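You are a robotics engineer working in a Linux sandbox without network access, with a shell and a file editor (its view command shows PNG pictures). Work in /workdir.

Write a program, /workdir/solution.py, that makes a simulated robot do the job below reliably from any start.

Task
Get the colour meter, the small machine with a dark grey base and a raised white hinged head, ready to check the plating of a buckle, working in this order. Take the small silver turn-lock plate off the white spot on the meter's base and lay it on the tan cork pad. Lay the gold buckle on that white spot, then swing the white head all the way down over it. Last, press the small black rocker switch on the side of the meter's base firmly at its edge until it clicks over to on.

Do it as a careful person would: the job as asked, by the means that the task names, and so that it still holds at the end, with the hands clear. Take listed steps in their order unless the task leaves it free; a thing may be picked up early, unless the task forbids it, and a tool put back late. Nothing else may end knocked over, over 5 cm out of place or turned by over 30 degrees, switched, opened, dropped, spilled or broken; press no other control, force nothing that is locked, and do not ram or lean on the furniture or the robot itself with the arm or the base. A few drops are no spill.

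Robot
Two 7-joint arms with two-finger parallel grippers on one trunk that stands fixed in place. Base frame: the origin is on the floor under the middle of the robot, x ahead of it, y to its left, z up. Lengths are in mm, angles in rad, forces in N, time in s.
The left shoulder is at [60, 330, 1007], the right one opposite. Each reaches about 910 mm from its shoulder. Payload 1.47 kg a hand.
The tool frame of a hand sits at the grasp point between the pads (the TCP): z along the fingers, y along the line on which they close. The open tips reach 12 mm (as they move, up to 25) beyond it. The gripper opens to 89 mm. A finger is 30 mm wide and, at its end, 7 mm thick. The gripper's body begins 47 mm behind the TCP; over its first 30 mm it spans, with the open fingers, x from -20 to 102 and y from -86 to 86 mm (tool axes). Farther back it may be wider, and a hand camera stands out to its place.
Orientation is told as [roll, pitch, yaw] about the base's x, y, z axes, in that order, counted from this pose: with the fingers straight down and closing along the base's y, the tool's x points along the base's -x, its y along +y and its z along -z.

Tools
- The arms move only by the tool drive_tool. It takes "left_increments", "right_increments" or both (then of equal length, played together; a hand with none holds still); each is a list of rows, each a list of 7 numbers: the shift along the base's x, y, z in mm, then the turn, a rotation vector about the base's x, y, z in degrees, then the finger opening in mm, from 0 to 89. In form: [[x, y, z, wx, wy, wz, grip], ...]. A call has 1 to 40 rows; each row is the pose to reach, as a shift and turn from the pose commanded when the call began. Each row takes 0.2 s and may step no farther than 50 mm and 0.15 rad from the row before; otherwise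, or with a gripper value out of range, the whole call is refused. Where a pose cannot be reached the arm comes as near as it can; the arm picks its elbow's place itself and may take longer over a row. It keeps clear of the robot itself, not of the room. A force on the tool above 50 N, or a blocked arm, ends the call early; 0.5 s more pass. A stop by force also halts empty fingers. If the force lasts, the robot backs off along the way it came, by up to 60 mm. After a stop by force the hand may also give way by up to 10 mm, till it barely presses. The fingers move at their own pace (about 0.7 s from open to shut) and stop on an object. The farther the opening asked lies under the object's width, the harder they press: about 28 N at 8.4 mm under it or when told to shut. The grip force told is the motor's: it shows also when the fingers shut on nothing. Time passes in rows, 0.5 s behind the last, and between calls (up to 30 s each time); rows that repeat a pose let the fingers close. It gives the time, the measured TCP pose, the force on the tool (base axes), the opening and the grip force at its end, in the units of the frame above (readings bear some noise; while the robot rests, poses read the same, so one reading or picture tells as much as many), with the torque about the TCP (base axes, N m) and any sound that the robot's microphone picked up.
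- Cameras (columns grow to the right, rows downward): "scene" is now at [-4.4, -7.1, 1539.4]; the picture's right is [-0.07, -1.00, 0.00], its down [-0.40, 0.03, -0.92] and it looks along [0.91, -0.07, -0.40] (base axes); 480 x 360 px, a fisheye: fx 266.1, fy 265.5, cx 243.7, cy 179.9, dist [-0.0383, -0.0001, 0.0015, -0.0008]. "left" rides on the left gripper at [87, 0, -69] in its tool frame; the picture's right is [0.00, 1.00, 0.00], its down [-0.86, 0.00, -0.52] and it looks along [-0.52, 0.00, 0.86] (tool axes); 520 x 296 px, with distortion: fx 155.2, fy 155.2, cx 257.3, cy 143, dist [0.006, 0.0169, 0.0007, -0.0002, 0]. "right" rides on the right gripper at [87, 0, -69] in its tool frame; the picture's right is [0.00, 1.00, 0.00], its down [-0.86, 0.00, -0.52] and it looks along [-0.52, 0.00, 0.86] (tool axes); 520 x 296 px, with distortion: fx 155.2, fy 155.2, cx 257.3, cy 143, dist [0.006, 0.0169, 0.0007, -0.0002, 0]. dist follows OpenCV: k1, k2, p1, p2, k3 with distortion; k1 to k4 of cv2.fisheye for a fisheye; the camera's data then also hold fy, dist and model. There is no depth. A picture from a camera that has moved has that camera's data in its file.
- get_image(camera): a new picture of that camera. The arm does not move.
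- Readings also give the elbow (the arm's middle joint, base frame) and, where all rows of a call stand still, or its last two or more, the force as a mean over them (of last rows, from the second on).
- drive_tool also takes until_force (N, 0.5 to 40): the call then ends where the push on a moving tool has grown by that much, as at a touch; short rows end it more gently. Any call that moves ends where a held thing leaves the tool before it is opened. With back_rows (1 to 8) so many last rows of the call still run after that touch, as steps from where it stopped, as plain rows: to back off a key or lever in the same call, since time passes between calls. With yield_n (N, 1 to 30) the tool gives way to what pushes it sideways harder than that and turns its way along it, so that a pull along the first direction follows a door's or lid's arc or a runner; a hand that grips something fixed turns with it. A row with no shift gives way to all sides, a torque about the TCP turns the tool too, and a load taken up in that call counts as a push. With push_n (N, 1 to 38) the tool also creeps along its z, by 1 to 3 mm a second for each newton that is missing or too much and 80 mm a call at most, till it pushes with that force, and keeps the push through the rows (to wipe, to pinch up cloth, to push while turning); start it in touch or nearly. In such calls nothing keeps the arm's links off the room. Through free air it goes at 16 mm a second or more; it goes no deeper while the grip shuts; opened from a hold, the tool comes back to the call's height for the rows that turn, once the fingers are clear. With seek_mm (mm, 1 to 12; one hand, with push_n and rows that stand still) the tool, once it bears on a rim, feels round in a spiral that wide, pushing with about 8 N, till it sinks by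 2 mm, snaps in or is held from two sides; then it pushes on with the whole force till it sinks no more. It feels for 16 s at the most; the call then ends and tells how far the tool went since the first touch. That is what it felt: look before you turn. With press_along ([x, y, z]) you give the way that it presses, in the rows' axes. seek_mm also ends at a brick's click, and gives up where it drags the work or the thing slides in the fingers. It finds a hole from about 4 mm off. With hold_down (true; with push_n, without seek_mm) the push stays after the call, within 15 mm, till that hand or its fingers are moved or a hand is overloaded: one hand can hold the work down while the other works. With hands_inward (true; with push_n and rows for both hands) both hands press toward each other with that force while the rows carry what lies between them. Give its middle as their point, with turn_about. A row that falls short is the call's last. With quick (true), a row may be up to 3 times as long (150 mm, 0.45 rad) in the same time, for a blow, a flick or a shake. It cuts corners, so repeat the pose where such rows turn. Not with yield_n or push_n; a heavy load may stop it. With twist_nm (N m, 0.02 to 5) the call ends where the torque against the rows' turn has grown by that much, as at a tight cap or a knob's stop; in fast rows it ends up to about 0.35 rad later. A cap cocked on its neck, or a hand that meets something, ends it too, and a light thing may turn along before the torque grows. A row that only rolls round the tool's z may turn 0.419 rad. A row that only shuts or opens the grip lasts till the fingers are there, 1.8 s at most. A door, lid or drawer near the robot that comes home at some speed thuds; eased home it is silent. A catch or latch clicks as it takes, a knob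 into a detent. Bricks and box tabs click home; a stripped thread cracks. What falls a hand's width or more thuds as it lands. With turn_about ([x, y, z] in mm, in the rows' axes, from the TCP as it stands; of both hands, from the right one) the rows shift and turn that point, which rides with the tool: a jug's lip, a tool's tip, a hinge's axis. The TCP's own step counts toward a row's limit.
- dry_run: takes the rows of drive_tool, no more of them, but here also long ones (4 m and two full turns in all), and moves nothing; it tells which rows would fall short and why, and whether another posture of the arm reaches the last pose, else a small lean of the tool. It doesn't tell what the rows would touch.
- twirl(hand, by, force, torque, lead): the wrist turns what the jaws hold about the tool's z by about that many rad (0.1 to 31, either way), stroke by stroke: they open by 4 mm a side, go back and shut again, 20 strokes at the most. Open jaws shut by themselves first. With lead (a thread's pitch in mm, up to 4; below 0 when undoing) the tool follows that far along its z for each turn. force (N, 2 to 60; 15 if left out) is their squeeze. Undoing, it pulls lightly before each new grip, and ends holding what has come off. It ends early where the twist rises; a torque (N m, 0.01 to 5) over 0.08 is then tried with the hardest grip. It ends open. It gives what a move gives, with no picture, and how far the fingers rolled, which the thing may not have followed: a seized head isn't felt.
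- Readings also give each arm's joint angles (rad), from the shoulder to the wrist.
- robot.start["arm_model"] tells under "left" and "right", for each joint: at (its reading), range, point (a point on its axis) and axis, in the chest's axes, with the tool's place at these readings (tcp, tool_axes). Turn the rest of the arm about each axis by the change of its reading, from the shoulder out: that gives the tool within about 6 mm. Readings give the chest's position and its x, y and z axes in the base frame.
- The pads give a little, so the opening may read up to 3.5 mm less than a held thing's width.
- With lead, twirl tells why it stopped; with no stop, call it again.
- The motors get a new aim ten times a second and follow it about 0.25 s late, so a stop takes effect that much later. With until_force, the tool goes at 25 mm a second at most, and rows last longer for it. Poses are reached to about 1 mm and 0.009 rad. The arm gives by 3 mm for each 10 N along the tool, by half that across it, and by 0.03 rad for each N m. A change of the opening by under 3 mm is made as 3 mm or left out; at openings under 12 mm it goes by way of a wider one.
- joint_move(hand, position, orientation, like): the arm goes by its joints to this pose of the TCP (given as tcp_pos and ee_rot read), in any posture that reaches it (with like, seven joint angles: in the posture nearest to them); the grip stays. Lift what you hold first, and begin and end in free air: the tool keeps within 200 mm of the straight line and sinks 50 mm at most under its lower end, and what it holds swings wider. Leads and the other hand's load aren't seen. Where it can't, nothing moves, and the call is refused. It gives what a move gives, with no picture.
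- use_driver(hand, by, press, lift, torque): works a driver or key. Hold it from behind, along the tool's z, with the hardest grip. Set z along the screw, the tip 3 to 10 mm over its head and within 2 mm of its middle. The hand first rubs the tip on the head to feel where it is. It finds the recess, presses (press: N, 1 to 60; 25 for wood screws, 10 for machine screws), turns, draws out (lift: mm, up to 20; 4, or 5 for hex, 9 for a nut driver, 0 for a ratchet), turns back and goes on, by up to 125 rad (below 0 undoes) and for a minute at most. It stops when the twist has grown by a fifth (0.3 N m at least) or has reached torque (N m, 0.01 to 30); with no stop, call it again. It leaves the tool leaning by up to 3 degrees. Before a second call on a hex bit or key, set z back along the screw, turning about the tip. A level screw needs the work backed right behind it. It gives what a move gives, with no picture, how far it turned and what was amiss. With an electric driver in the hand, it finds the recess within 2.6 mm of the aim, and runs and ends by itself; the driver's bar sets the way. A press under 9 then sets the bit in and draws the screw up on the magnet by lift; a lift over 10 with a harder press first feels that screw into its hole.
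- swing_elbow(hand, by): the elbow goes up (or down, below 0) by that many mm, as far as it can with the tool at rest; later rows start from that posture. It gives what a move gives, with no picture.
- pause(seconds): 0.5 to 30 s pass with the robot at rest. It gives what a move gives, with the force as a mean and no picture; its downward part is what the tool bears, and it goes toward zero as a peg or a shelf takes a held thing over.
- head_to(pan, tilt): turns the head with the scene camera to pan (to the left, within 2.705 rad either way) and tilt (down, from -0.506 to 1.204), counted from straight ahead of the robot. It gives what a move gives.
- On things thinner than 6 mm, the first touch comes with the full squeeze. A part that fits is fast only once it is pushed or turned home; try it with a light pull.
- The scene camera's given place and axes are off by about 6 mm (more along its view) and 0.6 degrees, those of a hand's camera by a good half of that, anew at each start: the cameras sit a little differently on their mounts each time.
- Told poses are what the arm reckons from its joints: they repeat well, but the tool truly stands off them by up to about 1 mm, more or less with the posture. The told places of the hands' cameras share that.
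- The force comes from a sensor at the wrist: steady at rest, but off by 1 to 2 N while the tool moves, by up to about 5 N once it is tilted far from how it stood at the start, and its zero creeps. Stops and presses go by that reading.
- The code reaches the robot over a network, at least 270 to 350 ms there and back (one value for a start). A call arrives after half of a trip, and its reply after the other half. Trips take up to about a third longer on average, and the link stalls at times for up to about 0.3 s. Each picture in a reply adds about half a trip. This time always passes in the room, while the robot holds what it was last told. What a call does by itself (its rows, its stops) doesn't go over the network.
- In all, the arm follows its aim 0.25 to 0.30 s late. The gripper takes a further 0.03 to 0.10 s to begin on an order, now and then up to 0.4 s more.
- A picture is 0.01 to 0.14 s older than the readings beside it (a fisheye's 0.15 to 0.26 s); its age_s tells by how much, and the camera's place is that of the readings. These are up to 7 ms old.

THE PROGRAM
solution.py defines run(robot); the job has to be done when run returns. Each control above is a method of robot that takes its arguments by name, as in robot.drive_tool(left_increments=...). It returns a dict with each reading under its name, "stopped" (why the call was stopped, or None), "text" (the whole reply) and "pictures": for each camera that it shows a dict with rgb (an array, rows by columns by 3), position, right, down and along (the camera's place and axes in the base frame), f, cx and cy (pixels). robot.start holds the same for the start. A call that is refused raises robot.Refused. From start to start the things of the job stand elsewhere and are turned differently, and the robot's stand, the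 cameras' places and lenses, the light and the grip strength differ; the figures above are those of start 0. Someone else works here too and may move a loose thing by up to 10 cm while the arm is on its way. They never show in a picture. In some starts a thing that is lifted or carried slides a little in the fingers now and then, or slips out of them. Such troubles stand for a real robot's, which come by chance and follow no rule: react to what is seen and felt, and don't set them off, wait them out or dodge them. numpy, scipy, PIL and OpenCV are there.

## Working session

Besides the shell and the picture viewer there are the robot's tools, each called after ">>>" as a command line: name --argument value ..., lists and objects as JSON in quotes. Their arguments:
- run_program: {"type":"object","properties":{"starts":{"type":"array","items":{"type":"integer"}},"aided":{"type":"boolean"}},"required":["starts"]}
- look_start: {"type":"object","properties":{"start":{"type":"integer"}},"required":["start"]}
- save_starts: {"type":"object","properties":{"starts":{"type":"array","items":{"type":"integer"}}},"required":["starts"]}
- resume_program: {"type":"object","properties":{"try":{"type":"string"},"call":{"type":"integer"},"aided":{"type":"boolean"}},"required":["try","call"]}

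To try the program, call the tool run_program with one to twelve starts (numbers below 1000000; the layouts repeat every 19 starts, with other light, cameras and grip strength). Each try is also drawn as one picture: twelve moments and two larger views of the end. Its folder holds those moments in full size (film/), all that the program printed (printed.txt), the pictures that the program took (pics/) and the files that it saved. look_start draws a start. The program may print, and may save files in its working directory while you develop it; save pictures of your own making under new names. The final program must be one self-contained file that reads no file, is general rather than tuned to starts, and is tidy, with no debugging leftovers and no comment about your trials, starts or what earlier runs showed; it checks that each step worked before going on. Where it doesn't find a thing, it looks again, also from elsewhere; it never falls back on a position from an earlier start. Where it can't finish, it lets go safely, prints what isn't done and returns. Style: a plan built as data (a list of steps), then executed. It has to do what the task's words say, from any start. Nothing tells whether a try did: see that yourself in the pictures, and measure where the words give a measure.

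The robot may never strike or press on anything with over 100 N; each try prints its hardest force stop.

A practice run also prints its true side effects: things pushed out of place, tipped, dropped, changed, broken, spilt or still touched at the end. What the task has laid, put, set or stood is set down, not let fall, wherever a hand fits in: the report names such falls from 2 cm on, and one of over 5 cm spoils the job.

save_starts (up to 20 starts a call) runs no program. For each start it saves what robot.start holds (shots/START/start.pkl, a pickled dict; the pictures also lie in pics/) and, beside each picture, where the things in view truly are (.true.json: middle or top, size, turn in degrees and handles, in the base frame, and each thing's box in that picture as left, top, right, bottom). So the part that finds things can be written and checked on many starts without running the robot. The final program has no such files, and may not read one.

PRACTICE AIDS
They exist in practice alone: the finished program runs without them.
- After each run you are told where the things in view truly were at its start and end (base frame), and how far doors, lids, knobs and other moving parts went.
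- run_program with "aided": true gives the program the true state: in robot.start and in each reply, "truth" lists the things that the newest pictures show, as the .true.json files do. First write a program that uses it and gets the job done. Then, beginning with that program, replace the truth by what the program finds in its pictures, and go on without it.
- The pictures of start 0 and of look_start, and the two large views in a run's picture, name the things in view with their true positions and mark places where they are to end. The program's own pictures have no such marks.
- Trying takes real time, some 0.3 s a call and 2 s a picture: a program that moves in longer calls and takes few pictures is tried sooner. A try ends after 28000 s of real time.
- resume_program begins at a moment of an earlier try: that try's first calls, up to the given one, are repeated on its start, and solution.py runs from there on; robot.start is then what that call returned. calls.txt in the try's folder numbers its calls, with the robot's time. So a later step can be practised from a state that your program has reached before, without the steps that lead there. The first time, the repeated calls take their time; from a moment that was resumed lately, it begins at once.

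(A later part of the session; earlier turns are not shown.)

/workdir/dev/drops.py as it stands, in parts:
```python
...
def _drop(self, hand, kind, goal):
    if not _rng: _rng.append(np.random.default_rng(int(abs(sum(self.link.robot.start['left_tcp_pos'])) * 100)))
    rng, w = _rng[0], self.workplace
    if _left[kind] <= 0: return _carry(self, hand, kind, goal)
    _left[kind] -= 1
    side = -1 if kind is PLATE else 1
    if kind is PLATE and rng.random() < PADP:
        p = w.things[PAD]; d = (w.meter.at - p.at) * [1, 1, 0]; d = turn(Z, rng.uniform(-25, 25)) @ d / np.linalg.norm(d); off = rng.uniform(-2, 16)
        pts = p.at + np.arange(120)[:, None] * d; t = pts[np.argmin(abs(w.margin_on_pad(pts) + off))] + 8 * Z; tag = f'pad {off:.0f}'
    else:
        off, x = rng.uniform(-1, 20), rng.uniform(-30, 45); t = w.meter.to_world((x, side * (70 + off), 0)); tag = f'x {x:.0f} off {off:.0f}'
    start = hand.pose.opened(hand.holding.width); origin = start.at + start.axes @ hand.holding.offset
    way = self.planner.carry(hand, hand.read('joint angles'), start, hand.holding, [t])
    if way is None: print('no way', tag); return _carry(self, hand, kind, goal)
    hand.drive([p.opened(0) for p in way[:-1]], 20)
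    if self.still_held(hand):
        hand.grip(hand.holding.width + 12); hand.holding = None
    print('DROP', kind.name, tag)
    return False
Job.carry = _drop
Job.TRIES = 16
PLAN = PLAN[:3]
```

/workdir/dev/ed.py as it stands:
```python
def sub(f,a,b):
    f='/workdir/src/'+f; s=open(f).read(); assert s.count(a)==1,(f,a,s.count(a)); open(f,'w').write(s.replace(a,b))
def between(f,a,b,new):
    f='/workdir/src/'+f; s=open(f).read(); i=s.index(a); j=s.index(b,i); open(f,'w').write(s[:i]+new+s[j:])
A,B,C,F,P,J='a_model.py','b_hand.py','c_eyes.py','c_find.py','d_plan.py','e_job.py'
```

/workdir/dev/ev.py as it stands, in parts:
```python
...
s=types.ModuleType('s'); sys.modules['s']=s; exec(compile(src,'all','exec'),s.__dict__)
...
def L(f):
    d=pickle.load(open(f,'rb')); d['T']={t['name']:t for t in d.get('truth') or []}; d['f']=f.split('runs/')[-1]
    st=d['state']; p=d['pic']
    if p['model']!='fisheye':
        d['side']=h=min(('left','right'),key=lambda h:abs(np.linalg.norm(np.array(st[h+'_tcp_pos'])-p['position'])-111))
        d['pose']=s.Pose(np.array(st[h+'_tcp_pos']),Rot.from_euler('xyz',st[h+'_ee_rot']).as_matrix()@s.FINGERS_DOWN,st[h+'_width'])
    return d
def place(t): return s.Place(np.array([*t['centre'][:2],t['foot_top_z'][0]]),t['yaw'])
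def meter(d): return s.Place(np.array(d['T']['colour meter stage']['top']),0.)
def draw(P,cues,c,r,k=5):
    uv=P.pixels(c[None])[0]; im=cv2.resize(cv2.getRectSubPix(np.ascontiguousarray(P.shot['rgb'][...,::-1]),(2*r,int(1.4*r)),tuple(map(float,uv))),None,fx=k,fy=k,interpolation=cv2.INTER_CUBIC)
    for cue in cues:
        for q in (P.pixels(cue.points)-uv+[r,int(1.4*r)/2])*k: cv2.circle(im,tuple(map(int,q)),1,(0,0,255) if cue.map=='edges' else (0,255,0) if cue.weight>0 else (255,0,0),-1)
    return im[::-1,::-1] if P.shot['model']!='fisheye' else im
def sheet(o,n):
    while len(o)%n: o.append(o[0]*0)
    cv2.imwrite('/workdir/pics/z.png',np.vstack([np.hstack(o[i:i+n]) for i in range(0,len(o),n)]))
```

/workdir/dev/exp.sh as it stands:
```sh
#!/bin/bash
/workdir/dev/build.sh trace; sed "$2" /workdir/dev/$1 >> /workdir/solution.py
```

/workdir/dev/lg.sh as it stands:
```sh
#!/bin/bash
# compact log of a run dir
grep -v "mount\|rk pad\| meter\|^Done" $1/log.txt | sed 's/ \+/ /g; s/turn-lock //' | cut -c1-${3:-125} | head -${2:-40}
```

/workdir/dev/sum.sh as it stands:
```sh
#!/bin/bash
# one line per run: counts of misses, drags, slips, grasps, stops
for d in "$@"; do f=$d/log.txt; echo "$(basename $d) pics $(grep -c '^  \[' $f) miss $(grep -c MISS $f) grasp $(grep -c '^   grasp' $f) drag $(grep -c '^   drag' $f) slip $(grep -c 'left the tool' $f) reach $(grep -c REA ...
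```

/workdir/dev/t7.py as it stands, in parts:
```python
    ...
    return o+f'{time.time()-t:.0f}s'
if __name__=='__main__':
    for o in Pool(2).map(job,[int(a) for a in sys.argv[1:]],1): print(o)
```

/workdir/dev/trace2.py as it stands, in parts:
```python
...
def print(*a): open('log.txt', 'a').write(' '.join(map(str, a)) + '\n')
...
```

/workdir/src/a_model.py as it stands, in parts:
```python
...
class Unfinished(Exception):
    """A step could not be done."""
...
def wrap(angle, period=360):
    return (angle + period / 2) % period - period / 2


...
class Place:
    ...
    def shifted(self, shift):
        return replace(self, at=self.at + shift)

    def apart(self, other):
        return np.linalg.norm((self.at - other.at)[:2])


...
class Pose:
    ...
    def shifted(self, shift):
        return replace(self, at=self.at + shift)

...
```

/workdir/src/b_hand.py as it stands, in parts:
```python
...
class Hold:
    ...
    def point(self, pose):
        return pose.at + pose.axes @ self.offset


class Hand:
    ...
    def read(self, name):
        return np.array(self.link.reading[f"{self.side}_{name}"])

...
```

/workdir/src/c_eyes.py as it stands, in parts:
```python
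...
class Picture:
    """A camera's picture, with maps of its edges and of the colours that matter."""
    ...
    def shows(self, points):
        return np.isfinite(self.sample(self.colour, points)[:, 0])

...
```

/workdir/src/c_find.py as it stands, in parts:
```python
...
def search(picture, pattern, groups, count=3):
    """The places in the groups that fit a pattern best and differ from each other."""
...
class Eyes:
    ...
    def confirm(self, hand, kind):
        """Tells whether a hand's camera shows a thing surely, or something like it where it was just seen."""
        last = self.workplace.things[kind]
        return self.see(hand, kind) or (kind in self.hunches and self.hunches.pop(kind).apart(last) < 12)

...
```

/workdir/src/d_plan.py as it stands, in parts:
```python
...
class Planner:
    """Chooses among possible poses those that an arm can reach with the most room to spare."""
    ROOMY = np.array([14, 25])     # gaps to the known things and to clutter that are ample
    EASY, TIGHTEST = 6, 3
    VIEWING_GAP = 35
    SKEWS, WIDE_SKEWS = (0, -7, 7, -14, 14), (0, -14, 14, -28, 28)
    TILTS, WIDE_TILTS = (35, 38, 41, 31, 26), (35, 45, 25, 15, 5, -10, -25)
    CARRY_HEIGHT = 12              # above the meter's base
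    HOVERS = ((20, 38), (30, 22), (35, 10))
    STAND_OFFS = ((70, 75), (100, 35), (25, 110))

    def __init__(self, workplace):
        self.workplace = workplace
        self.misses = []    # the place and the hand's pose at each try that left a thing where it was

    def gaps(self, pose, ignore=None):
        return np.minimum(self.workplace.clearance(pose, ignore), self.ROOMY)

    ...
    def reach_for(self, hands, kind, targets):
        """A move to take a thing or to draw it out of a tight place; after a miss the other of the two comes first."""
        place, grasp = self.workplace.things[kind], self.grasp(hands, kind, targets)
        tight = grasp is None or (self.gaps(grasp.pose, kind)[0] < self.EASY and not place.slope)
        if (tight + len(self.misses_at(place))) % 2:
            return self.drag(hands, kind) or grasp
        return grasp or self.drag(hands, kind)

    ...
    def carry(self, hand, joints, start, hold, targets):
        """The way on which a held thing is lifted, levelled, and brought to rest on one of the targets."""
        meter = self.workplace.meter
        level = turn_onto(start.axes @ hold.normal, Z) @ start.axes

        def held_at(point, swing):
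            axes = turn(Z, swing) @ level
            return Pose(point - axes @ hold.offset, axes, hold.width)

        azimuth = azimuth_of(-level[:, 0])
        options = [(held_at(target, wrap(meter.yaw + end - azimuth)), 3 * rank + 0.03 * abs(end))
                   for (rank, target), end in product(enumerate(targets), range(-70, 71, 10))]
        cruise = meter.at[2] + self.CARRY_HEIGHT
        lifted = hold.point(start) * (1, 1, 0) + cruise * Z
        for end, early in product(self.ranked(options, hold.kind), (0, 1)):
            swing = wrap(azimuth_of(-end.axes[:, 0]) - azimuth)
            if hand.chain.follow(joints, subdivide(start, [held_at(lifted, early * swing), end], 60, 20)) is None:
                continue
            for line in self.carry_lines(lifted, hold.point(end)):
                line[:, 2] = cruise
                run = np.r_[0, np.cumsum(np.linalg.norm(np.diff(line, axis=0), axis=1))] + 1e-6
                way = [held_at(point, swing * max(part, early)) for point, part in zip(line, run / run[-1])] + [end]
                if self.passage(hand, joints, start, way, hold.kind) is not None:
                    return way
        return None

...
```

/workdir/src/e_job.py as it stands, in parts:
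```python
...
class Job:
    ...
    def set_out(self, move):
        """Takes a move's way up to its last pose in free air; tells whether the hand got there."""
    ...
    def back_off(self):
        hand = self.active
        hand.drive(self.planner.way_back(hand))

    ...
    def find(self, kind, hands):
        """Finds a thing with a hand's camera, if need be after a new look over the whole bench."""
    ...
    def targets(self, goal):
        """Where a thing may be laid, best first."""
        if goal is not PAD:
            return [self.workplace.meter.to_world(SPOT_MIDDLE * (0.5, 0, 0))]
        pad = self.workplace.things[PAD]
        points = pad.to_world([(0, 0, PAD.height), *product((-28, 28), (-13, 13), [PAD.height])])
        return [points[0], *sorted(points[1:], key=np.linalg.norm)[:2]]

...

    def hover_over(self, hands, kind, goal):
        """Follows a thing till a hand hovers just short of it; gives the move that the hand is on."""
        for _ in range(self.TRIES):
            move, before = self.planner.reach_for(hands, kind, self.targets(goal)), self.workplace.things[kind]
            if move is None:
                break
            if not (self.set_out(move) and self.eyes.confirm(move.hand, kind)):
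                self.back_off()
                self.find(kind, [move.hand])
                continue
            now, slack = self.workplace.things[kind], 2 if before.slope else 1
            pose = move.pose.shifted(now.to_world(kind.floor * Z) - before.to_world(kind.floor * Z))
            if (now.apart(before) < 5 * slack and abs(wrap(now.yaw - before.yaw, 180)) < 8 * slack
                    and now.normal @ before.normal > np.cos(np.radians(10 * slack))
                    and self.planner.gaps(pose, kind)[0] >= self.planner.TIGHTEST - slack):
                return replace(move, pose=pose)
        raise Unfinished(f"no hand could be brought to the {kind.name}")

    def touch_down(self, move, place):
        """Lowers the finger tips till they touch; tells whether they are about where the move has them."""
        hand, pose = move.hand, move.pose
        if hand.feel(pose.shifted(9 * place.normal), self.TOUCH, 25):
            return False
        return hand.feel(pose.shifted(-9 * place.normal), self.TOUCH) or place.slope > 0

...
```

```bash
cd /workdir; dev/lg.sh $(ls -d runs/* | tail -1) 30 125
```

```text
 [5] t=91.4 MISS right plate: 0.42 at [ -30 -120 -25] 98 err [-21 -33 -1] 8 TILT 44 (0.6s)
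 [6] t=105.5 right plate: 1.07 at [ -8 -80 -11] 91 slope 42 up 92 err [ 2 7 13] 1 TILT 44 (2.4s)
 grasp right az 94 tilt 17 roll 177 w 22 way 1 gaps [11. 25.] 1.4s
 [7] t=114.0 MISS right plate: 0.64 at [-12 -77 -8] 94 slope 48 up 98 err [-2 10 16] 4 TILT 44 (2.7s)
 [8] t=119.2 MISS right plate: 0.60 at [-12 -72 -6] 89 slope 69 up 83 err [-2 15 19] -1 TILT 44 (2.7s)
 [9] t=128.7 MISS right plate: 0.79 at [ -9 -80 -11] 90 slope 47 up 88 err [ 1 7 13] -0 TILT 44 (1.9s)
 [10] t=132.3 MISS right plate: 0.62 at [-41 -48 0] 2 err [-31 39 24] -88 TILT 44 (2.1s)
 [11] t=137.1 MISS right plate: 0.85 at [ -7 -81 -11] 89 slope 45 up 91 err [ 3 6 13] -1 TILT 44 (2.0s)
 [12] t=148.0 MISS left plate: 0.66 at [-43 44 0] 5 err [-32 131 24] -85 TILT 44 (1.4s)
 [13] t=163.1 MISS left plate: 0.71 at [-30 482 -25] -5 err [-14 569 -1] 85 TILT 44 (1.2s)
 [14] t=179.1 MISS left plate: 0.48 at [112 67 0] -1 err [124 153 24] 89 TILT 44 (0.7s)
 [15] t=188.1 right plate: 1.29 at [ -7 -80 -11] 90 slope 45 up 91 err [ 2 8 13] 0 TILT 44 (1.1s)
 grasp right az 91 tilt 20 roll 179 w 22 way 1 gaps [11. 25.] 1.6s
 [16] t=195.8 MISS right plate: 0.72 at [-11 -77 -8] 92 slope 48 up 87 err [-2 10 16] 2 TILT 44 (2.5s)
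 [17] t=200.7 MISS right plate: 0.64 at [-13 -80 -11] 90 slope 37 up 105 err [-3 8 13] 0 TILT 44 (2.7s)
 [18] t=210.2 right plate: 0.89 at [ -3 -86 -16] 193 slope 42 up 90 err [6 1 9] -77 TILT 44 (2.2s)
 grasp right az 48 tilt 11 roll -128 w 33 way 1 gaps [14. 25.] 0.6s
 [19] t=217.4 MISS right plate: 0.60 at [ 32 -61 0] -8 err [42 26 24] 82 TILT 44 (2.3s)
 [20] t=222.1 MISS right plate: 0.78 at [-10 -73 -6] 94 slope 64 up 90 err [ 0 14 19] 4 TILT 44 (2.6s)
 [21] t=229.2 MISS right plate: 0.81 at [ -9 -81 -11] 85 slope 43 up 88 err [ 0 6 13] -5 TILT 44 (2.4s)
 [22] t=245.1 right plate: 1.27 at [ -9 -79 -11] 89 slope 45 up 86 err [ 1 8 13] -1 TILT 44 (2.5s)
 grasp right posture-3 az 78 tilt 10 roll -170 w 22 way 1 gaps [11. 25.] 0.8s
 [23] t=262.4 MISS right plate: 0.58 at [-10 -79 -11] 89 slope 35 up 93 err [ 0 8 13] -1 TILT 44 (2.4s)
 [24] t=267.4 MISS right plate: 0.88 at [-12 -76 -8] 92 slope 57 up 96 err [-2 11 16] 2 TILT 44 (2.3s)
 [25] t=274.6 right plate: 0.92 at [-10 -80 -11] 93 slope 50 up 91 err [-1 7 13] 3 TILT 44 (2.3s)
 grasp right az 72 tilt 5 roll -160 w 22 way 2 gaps [13. 25.] 0.6s
 [26] t=282.8 MISS right plate: 0.70 at [ 4 -72 -5] 199 slope 73 up 88 err [14 15 19] -71 TILT 44 (2.5s)
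 [27] t=287.7 right plate: 0.90 at [-11 -73 -6] 93 slope 67 up 91 err [-1 14 19] 3 TILT 44 (2.6s)
 grasp right az 88 tilt 22 roll -176 w 22 way 1 gaps [ 7. 25.] 4.6s
 [28] t=297.2 MISS right plate: 0.85 at [-12 -77 -8] 91 slope 50 up 93 err [-2 10 16] 1 TILT 44 (2.8s)
```

```bash
cd /workdir/dev; cat > /tmp/e6.py <<'EOF'
import sys; sys.path.insert(0,'/workdir/dev')
from ed import *
between(J,"    def hover_over(","    def touch_down(",'''    def hover_over(self, hands, kind, goal):
        """Follows a thing till a hand hovers just short of it; gives the move that the hand is on."""
        for _ in range(self.TRIES):
            move, before = self.planner.reach_for(hands, kind, self.targets(goal)), self.workplace.things[kind]
            if move is None:
                break
            arrived = self.set_out(move)
            if arrived and before.slope:    # from close above, a leaning thing mirrors the bench and shows poorly
                return move
            if not (arrived and self.eyes.confirm(move.hand, kind)):
                self.back_off()
                self.find(kind, [move.hand])
                continue
            now = self.workplace.things[kind]
            pose = move.pose.shifted(now.at - before.at)
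            if (now.apart(before) < 5 and abs(wrap(now.yaw - before.yaw, 180)) < 8 and not now.slope
                    and self.planner.gaps(pose, kind)[0] >= self.planner.TIGHTEST - 1):
                return replace(move, pose=pose)
        raise Unfinished(f"no hand could be brought to the {kind.name}")

''')
sub(P,"    CARRY_HEIGHT = 12              # above the meter's base\n","    OVER_BASE, ONTO_BASE = 6, 12   # the carrying height above the meter's base, from on it and from below\n")
sub(P,"        cruise = meter.at[2] + self.CARRY_HEIGHT\n","        cruise = meter.at[2] + (self.OVER_BASE if hold.point(start)[2] > meter.at[2] - 3 else self.ONTO_BASE)\n")
EOF
python3 /tmp/e6.py; sed -i 's/PLAN = PLAN\[:3\]/PLAN = PLAN[:NS]/; s/off, x = rng.uniform(-1, 20)/off, x = rng.uniform(1, 19)/' drops.py; ./exp.sh drops.py 's/NP/3/;s/NB/0/;s/PADP/0.0/;s/NS\]/2]/;s/Job.TRIES = 16/Job.TRIES = 12/'
```

```text
(no output)
```

>>> run_program --starts '[80,81,82,83,84,85]' --aided true

```text
start 80: the program ran to its end; ended at 238 s after 94 calls; force stops 0; side effects: none; picture: runs/032_start80/film.png
truly, at the start (base frame, mm): turn-lock plate middle [685.0, 100.0, 1033.0], turned -90.0 degrees; cork pad middle [675.0, -172.0, 1004.0], turned -153.0 degrees; buckle middle [750.0, 217.0, 1002.0], turned -119.0 degrees; colour meter stage top [685.0, 100.0, 1025.0], turned 180.0 degrees; colour meter head middle [751.0, 100.0, 1148.0], turned to 64.5 degrees (shut 0.0, open 65.0)
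truly, at the end (base frame, mm): turn-lock plate middle [676.0, -172.0, 1016.0], turned 180.0 degrees; cork pad middle [675.0, -172.0, 1004.0], turned -153.0 degrees; buckle middle [750.0, 217.0, 1002.0], turned -119.0 degrees; colour meter stage top [685.0, 100.0, 1025.0], turned 180.0 degrees; colour meter head middle [750.0, 100.0, 1148.0], turned to 63.6 degrees (shut 0.0, open 65.0); colour meter switch middle [730.0, 24.0, 1012.0], turned to -7.0 degrees (shut -7.0, open 7.0); colour meter middle [725.0, 100.0, 1037.0], turned -90.0 degrees; order sheet middle [750.0, -480.0, 1000.0], its own corners [[630.0, -617.0, 1000.0], [839.0, -639.0, 1000.0], [870.0, -343.0, 1000.0], [661.0, -321.0, 1000.0]], 100% lying open; counting scale tare key middle [653.0, 588.0, 1050.0], slid to -0.0 (shut 0.0, open 2.0); sample key middle [653.0, 616.0, 1050.0], slid to -0.0 (shut 0.0, open 2.0)
truly, parts that move: colour meter head turns from 0 (shut) to 65 (open) degrees: 64.5 at the start, 63.6 to 64.5 on the way, 63.6 at the end; counting scale tare key slides from 0 (shut) to 2 (open) mm: -0 at the start, -0 to -0 on the way, -0 at the end; sample key slides from 0 (shut) to 2 (open) mm: -0 at the start, -0 to -0 on the way, -0 at the end; colour meter switch turns from -7 (shut) to 7 (open) degrees: -7 at the start, -7 to -6.9 on the way, -7 at the end

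start 81: the program ran to its end; ended at 132 s after 57 calls; force stops 0; side effects: none; picture: runs/032_start81/film.png
truly, at the start (base frame, mm): turn-lock plate middle [635.0, 100.0, 1033.0], turned -90.0 degrees; cork pad middle [581.0, -88.0, 1004.0], turned -88.0 degrees; buckle middle [680.0, 232.0, 1002.0], turned 136.0 degrees; colour meter stage top [635.0, 100.0, 1025.0], turned -180.0 degrees; colour meter head middle [701.0, 100.0, 1148.0], turned to 64.5 degrees (shut 0.0, open 65.0)
truly, at the end (base frame, mm): turn-lock plate middle [582.0, -88.0, 1016.0], turned 131.0 degrees; cork pad middle [581.0, -88.0, 1004.0], turned -88.0 degrees; buckle middle [680.0, 232.0, 1002.0], turned 136.0 degrees; colour meter stage top [635.0, 100.0, 1025.0], turned -180.0 degrees; colour meter head middle [701.0, 100.0, 1148.0], turned to 64.2 degrees (shut 0.0, open 65.0); colour meter switch middle [680.0, 24.0, 1012.0], turned to -7.0 degrees (shut -7.0, open 7.0); colour meter middle [675.0, 100.0, 1037.0], turned -90.0 degrees; counting scale tare key middle [603.0, 588.0, 1050.0], slid to -0.0 (shut 0.0, open 2.0); sample key middle [603.0, 616.0, 1050.0], slid to -0.0 (shut 0.0, open 2.0); order sheet middle [700.0, -480.0, 1000.0], its own corners [[580.0, -617.0, 1000.0], [789.0, -639.0, 1000.0], [820.0, -343.0, 1000.0], [611.0, -321.0, 1000.0]], 100% lying open
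truly, parts that move: colour meter head turns from 0 (shut) to 65 (open) degrees: 64.5 at the start, 64.2 to 64.5 on the way, 64.2 at the end; counting scale tare key slides from 0 (shut) to 2 (open) mm: -0 at the start, -0 to -0 on the way, -0 at the end; sample key slides from 0 (shut) to 2 (open) mm: -0 at the start, -0 to -0 on the way, -0 at the end; colour meter switch turns from -7 (shut) to 7 (open) degrees: -7 at the start, -7 to -7 on the way, -7 at the end

start 82: the program ran to its end; ended at 168 s after 70 calls; force stops 0; side effects: none; picture: runs/032_start82/film.png
truly, at the start (base frame, mm): turn-lock plate middle [685.0, 100.0, 1033.0], turned -90.0 degrees; cork pad middle [599.0, -115.0, 1004.0], turned -18.0 degrees; buckle middle [684.0, 497.0, 1002.0], turned -10.0 degrees; colour meter stage top [685.0, 100.0, 1025.0], turned 180.0 degrees; colour meter head middle [751.0, 100.0, 1148.0], turned to 64.5 degrees (shut 0.0, open 65.0)
truly, at the end (base frame, mm): turn-lock plate middle [597.0, -115.0, 1016.0], turned -140.0 degrees; cork pad middle [599.0, -115.0, 1004.0], turned -18.0 degrees; buckle middle [684.0, 497.0, 1002.0], turned -10.0 degrees; colour meter stage top [685.0, 100.0, 1025.0], turned 180.0 degrees; colour meter head middle [751.0, 100.0, 1148.0], turned to 64.1 degrees (shut 0.0, open 65.0); colour meter switch middle [730.0, 24.0, 1012.0], turned to -7.0 degrees (shut -7.0, open 7.0); colour meter middle [725.0, 100.0, 1037.0], turned -90.0 degrees; order sheet middle [750.0, -480.0, 1000.0], its own corners [[630.0, -617.0, 1000.0], [839.0, -639.0, 1000.0], [870.0, -343.0, 1000.0], [661.0, -321.0, 1000.0]], 100% lying open; counting scale tare key middle [653.0, 588.0, 1050.0], slid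 to -0.0 (shut 0.0, open 2.0); sample key middle [653.0, 616.0, 1050.0], slid to -0.0 (shut 0.0, open 2.0)
truly, parts that move: colour meter head turns from 0 (shut) to 65 (open) degrees: 64.5 at the start, 64.1 to 64.5 on the way, 64.1 at the end; counting scale tare key slides from 0 (shut) to 2 (open) mm: -0 at the start, -0 to -0 on the way, -0 at the end; sample key slides from 0 (shut) to 2 (open) mm: -0 at the start, -0 to -0 on the way, -0 at the end; colour meter switch turns from -7 (shut) to 7 (open) degrees: -7 at the start, -7 to -7 on the way, -7 at the end

start 83: the program ran to its end; ended at 1042 s after 308 calls; force stops 0; side effects: none; picture: runs/032_start83/film.png
truly, at the start (base frame, mm): turn-lock plate middle [735.0, 100.0, 1033.0], turned -90.0 degrees; cork pad middle [699.0, -157.0, 1004.0], turned -138.0 degrees; buckle middle [695.0, 449.0, 1002.0], turned 53.0 degrees; colour meter stage top [735.0, 100.0, 1025.0], turned -180.0 degrees; colour meter head middle [801.0, 100.0, 1148.0], turned to 64.5 degrees (shut 0.0, open 65.0)
truly, at the end (base frame, mm): turn-lock plate middle [756.0, -6.0, 1008.0], turned -6.0 degrees; cork pad middle [699.0, -157.0, 1004.0], turned -138.0 degrees; buckle middle [695.0, 449.0, 1002.0], turned 53.0 degrees; colour meter stage top [735.0, 100.0, 1025.0], turned 180.0 degrees; colour meter head middle [800.0, 100.0, 1147.0], turned to 63.2 degrees (shut 0.0, open 65.0)
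truly, parts that move: colour meter head turns from 0 (shut) to 65 (open) degrees: 64.5 at the start, 63.2 to 64.5 on the way, 63.2 at the end; colour meter switch turns from -7 (shut) to 7 (open) degrees: -7 at the start, -7 to -7 on the way, -7 at the end; counting scale tare key slides from 0 (shut) to 2 (open) mm: -0 at the start, -0 to -0 on the way, -0 at the end; counting scale pan slides from -2 (shut) to 12 (open) mm: 0.5 at the start, 0.5 to 0.5 on the way, 0.5 at the end; sample key slides from 0 (shut) to 2 (open) mm: -0 at the start, -0 to -0 on the way, -0 at the end

start 84: the program ran to its end; ended at 216 s after 83 calls; force stops 0; side effects: none; picture: runs/032_start84/film.png
truly, at the start (base frame, mm): turn-lock plate middle [685.0, 100.0, 1033.0], turned -90.0 degrees; cork pad middle [632.0, -61.0, 1004.0], turned -176.0 degrees; buckle middle [584.0, 499.0, 1002.0], turned 135.0 degrees; colour meter stage top [685.0, 100.0, 1025.0], turned -180.0 degrees; colour meter head middle [751.0, 100.0, 1148.0], turned to 64.5 degrees (shut 0.0, open 65.0)
truly, at the end (base frame, mm): turn-lock plate middle [631.0, -66.0, 1016.0], turned 0.0 degrees; cork pad middle [633.0, -65.0, 1004.0], turned -180.0 degrees; buckle middle [584.0, 499.0, 1002.0], turned 135.0 degrees; colour meter stage top [685.0, 100.0, 1025.0], turned 180.0 degrees; colour meter head middle [750.0, 100.0, 1148.0], turned to 63.9 degrees (shut 0.0, open 65.0); colour meter switch middle [730.0, 24.0, 1012.0], turned to -7.0 degrees (shut -7.0, open 7.0); colour meter middle [725.0, 100.0, 1037.0], turned -90.0 degrees; counting scale tare key middle [653.0, 588.0, 1050.0], slid to -0.0 (shut 0.0, open 2.0); sample key middle [653.0, 616.0, 1050.0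], slid to -0.0 (shut 0.0, open 2.0)
truly, parts that move: colour meter head turns from 0 (shut) to 65 (open) degrees: 64.5 at the start, 63.9 to 64.5 on the way, 63.9 at the end; counting scale tare key slides from 0 (shut) to 2 (open) mm: -0 at the start, -0 to -0 on the way, -0 at the end; sample key slides from 0 (shut) to 2 (open) mm: -0 at the start, -0 to -0 on the way, -0 at the end; colour meter switch turns from -7 (shut) to 7 (open) degrees: -7 at the start, -7 to -7 on the way, -7 at the end

start 85: the program ran to its end; ended at 466 s after 141 calls; force stops 0; side effects: none; picture: runs/032_start85/film.png
truly, at the start (base frame, mm): turn-lock plate middle [735.0, 50.0, 1033.0], turned -90.0 degrees; cork pad middle [719.0, -233.0, 1004.0], turned 13.0 degrees; buckle middle [687.0, 468.0, 1002.0], turned -43.0 degrees; colour meter stage top [735.0, 50.0, 1025.0], turned 180.0 degrees; colour meter head middle [801.0, 50.0, 1148.0], turned to 64.5 degrees (shut 0.0, open 65.0)
truly, at the end (base frame, mm): cork pad middle [719.0, -233.0, 1004.0], turned 13.0 degrees; buckle middle [687.0, 468.0, 1002.0], turned -43.0 degrees; colour meter stage top [735.0, 50.0, 1025.0], turned 180.0 degrees; colour meter head middle [801.0, 50.0, 1148.0], turned to 64.3 degrees (shut 0.0, open 65.0)
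truly, parts that move: colour meter head turns from 0 (shut) to 65 (open) degrees: 64.5 at the start, 64.3 to 64.5 on the way, 64.3 at the end; counting scale tare key slides from 0 (shut) to 2 (open) mm: -0 at the start, -0 to -0 on the way, -0 at the end; sample key slides from 0 (shut) to 2 (open) mm: -0 at the start, -0 to -0 on the way, -0 at the end; colour meter switch turns from -7 (shut) to 7 (open) degrees: -7 at the start, -7 to -7 on the way, -7 at the end; counting scale pan slides from -2 (shut) to 12 (open) mm: 0.5 at the start, 0.5 to 0.5 on the way, 0.5 at the end
```

```bash
cd /workdir; dev/sum.sh runs/032*; for d in runs/032*; do echo $d; grep -A2 DROP $d/log.txt | grep -v "rk pad\|^--" | sed 's/ \+/ /g' | cut -c1-120 | paste - - | cut -c1-150; done
```

```text
032_start80 pics 33 miss 8 grasp 7 drag 2 slip 0 reach 0 tilt 1 done 2 
032_start81 pics 20 miss 0 grasp 4 drag 0 slip 0 reach 0 tilt 1 done 2 
032_start82 pics 25 miss 5 grasp 5 drag 1 slip 0 reach 0 tilt 1 done 2 
032_start83 pics 101 miss 66 grasp 20 drag 14 slip 0 reach 0 tilt 79 done 1 Stopped: no hand could be brought to the turn-lock plate. Not done: la
032_start84 pics 29 miss 3 grasp 8 drag 3 slip 0 reach 0 tilt 1 done 2 
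032_start85 pics 50 miss 38 grasp 3 drag 1 slip 0 reach 0 tilt 36 done 1 Stopped: the turn-lock plate was not found. Not done: lay the turn-loc
runs/032_start80
DROP turn-lock plate x 40 off 17	 [17] t=110.6 right plate: 1.23 at [ 37 -95 -13] 89 slope 31 up 90 err [-1 3 12] -1 TILT 32 (1.8s)
DROP turn-lock plate x 27 off 11	 [19] t=129.4 right plate: 1.27 at [ 39 -104 -25] 81 err [ 0 -1 0] 1 (2.3s)
DROP turn-lock plate x 2 off 12	 [22] t=168.6 right plate: 1.22 at [ 7 -88 -25] -2 err [ 1 -1 0] 1 (2.1s)
runs/032_start81
DROP turn-lock plate x 35 off 11	 [7] t=40.2 right plate: 1.18 at [ 34 -97 -14] 86 slope 28 up 88 err [ 0 2 10] -3 TILT 30 (2.3s)
DROP turn-lock plate x 36 off 11	 [9] t=76.8 right plate: 1.24 at [ 43 -100 -25] -1 err [-1 -2 0] -1 (2.6s)
DROP turn-lock plate x -13 off 15	 [12] t=101.8 right plate: 1.16 at [-22 -93 -25] 168 err [-2 -1 0] -1 (2.0s)
runs/032_start82
DROP turn-lock plate x 38 off 10	 [9] t=49.3 right plate: 1.33 at [ 41 -93 -13] 269 slope 34 up 95 err [-3 5 12] -1 TILT 34 (2.2s)
DROP turn-lock plate x 20 off 4	 [11] t=69.6 right plate: 1.51 at [ 23 -99 -25] 65 err [-1 1 0] -1 (2.3s)
DROP turn-lock plate x 19 off 2	 [14] t=106.5 right plate: 1.25 at [ 9 -93 -25] 88 err [0 1 0] -1 (2.8s)
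runs/032_start83
DROP turn-lock plate x 15 off 11	 [15] t=108.6 right plate: 0.95 at [ 15 -81 -11] 90 slope 42 up 90 err [ 1 5 15] -0 TILT 44 (2.6s)
DROP turn-lock plate x 15 off 13	 [17] t=130.5 right plate: 0.96 at [ 14 -76 -5] 139 slope 66 up 93 err [ 0 11 21] 49 TILT 43 (1.9s)
DROP turn-lock plate x 19 off 4	 [19] t=153.4 MISS right plate: 0.54 at [ 23 -110 -25] -3 err [ 1 -4 9] 3 TILT 130 (2.0s)
runs/032_start84
DROP turn-lock plate x 43 off 15	 [7] t=38.9 right plate: 0.95 at [ 38 -85 -5] 131 slope 58 up 95 err [-3 13 21] 41 TILT 34 (2.5s)
DROP turn-lock plate x -27 off 14	 [9] t=62.6 right plate: 1.05 at [ -9 -84 -25] -2 err [3 1 1] -2 (2.0s)
DROP turn-lock plate x -9 off 17	 [17] t=137.6 right plate: 1.16 at [ -8 -86 -25] 1 err [2 2 0] 0 (1.8s)
runs/032_start85
DROP turn-lock plate x 44 off 13	 [9] t=47.6 right plate: 1.04 at [ 64 -133 -25] 88 err [19 -3 0] -1 TILT 180 (1.0s)
```

```bash
cd /workdir; cat > dev/t14.py <<'EOF'
from ev import *
import re
def cases():
    out=[]
    for r in sorted(glob.glob('/workdir/runs/0[23]*')):
        lg=open(r+'/log.txt').read() if glob.glob(r+'/log.txt') else ''
        if not re.search(r'TILT (9\d|1\d\d)',lg): continue
        for f in sorted(glob.glob(r+'/*t.pkl')):
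            d=L(f); t=d['T'].get('turn-lock plate')
            if t and t.get('tilt',0)>=90:
                P=s.Picture(d['pic']); c=np.array(t['centre'])
                if np.linalg.norm(c-P.eye)<300 and P.shows(c[None])[0] and not any(o['f'][:12]==d['f'][:12] and np.linalg.norm(np.array(o['pic']['position'])-P.eye)<15 for o in out): out.append(d)
    return out
if __name__=='__main__':
    C=cases(); o=[]
    for d in C:
        t=d['T']['turn-lock plate']; P=s.Picture(d['pic']); im=np.ascontiguousarray(draw(P,[],np.array(t['centre']),32,3))
        cv2.putText(im,f"{d['f'][9:14]} {t['tilt']}",(2,12),0,.4,(0,255,0),1); o.append(im)
    print(len(o),{d['f'][:11]:{k:v for k,v in d['T']['turn-lock plate'].items() if k in('centre','yaw','tilt','foot_top_z')} for d in C})
    o=o[:48]
    while len(o)%8: o.append(o[0]*0)
    cv2.imwrite('/workdir/pics/z.png',np.vstack([np.hstack(o[i:i+8]) for i in range(0,len(o),8)]))
EOF
cd dev; python3 t14.py
```

```text
68 {'021_start39': {'centre': [560.0, -156.0, 1008.0], 'yaw': -180.0, 'tilt': 130, 'foot_top_z': [992.0, 1024.0]}, '021_start40': {'centre': [634.0, -49.0, 1008.0], 'yaw': -180.0, 'tilt': 130, 'foot_top_z': [992.0, 1024.0]}, '026_start43': {'centre': [673.0, -32.0, 1008.0], 'yaw': 93.0, 'tilt': 180, 'foot_top_z': [1000.0, 1017.0]}, '032_start83': {'centre': [756.0, -6.0, 1008.0], 'yaw': -6.0, 'tilt': 130, 'foot_top_z': [992.0, 1024.0]}, '032_start85': {'centre': [784.0, -79.0, 1008.0], 'yaw': 88.0, 'tilt': 130, 'foot_top_z': [992.0, 1024.0]}}
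```

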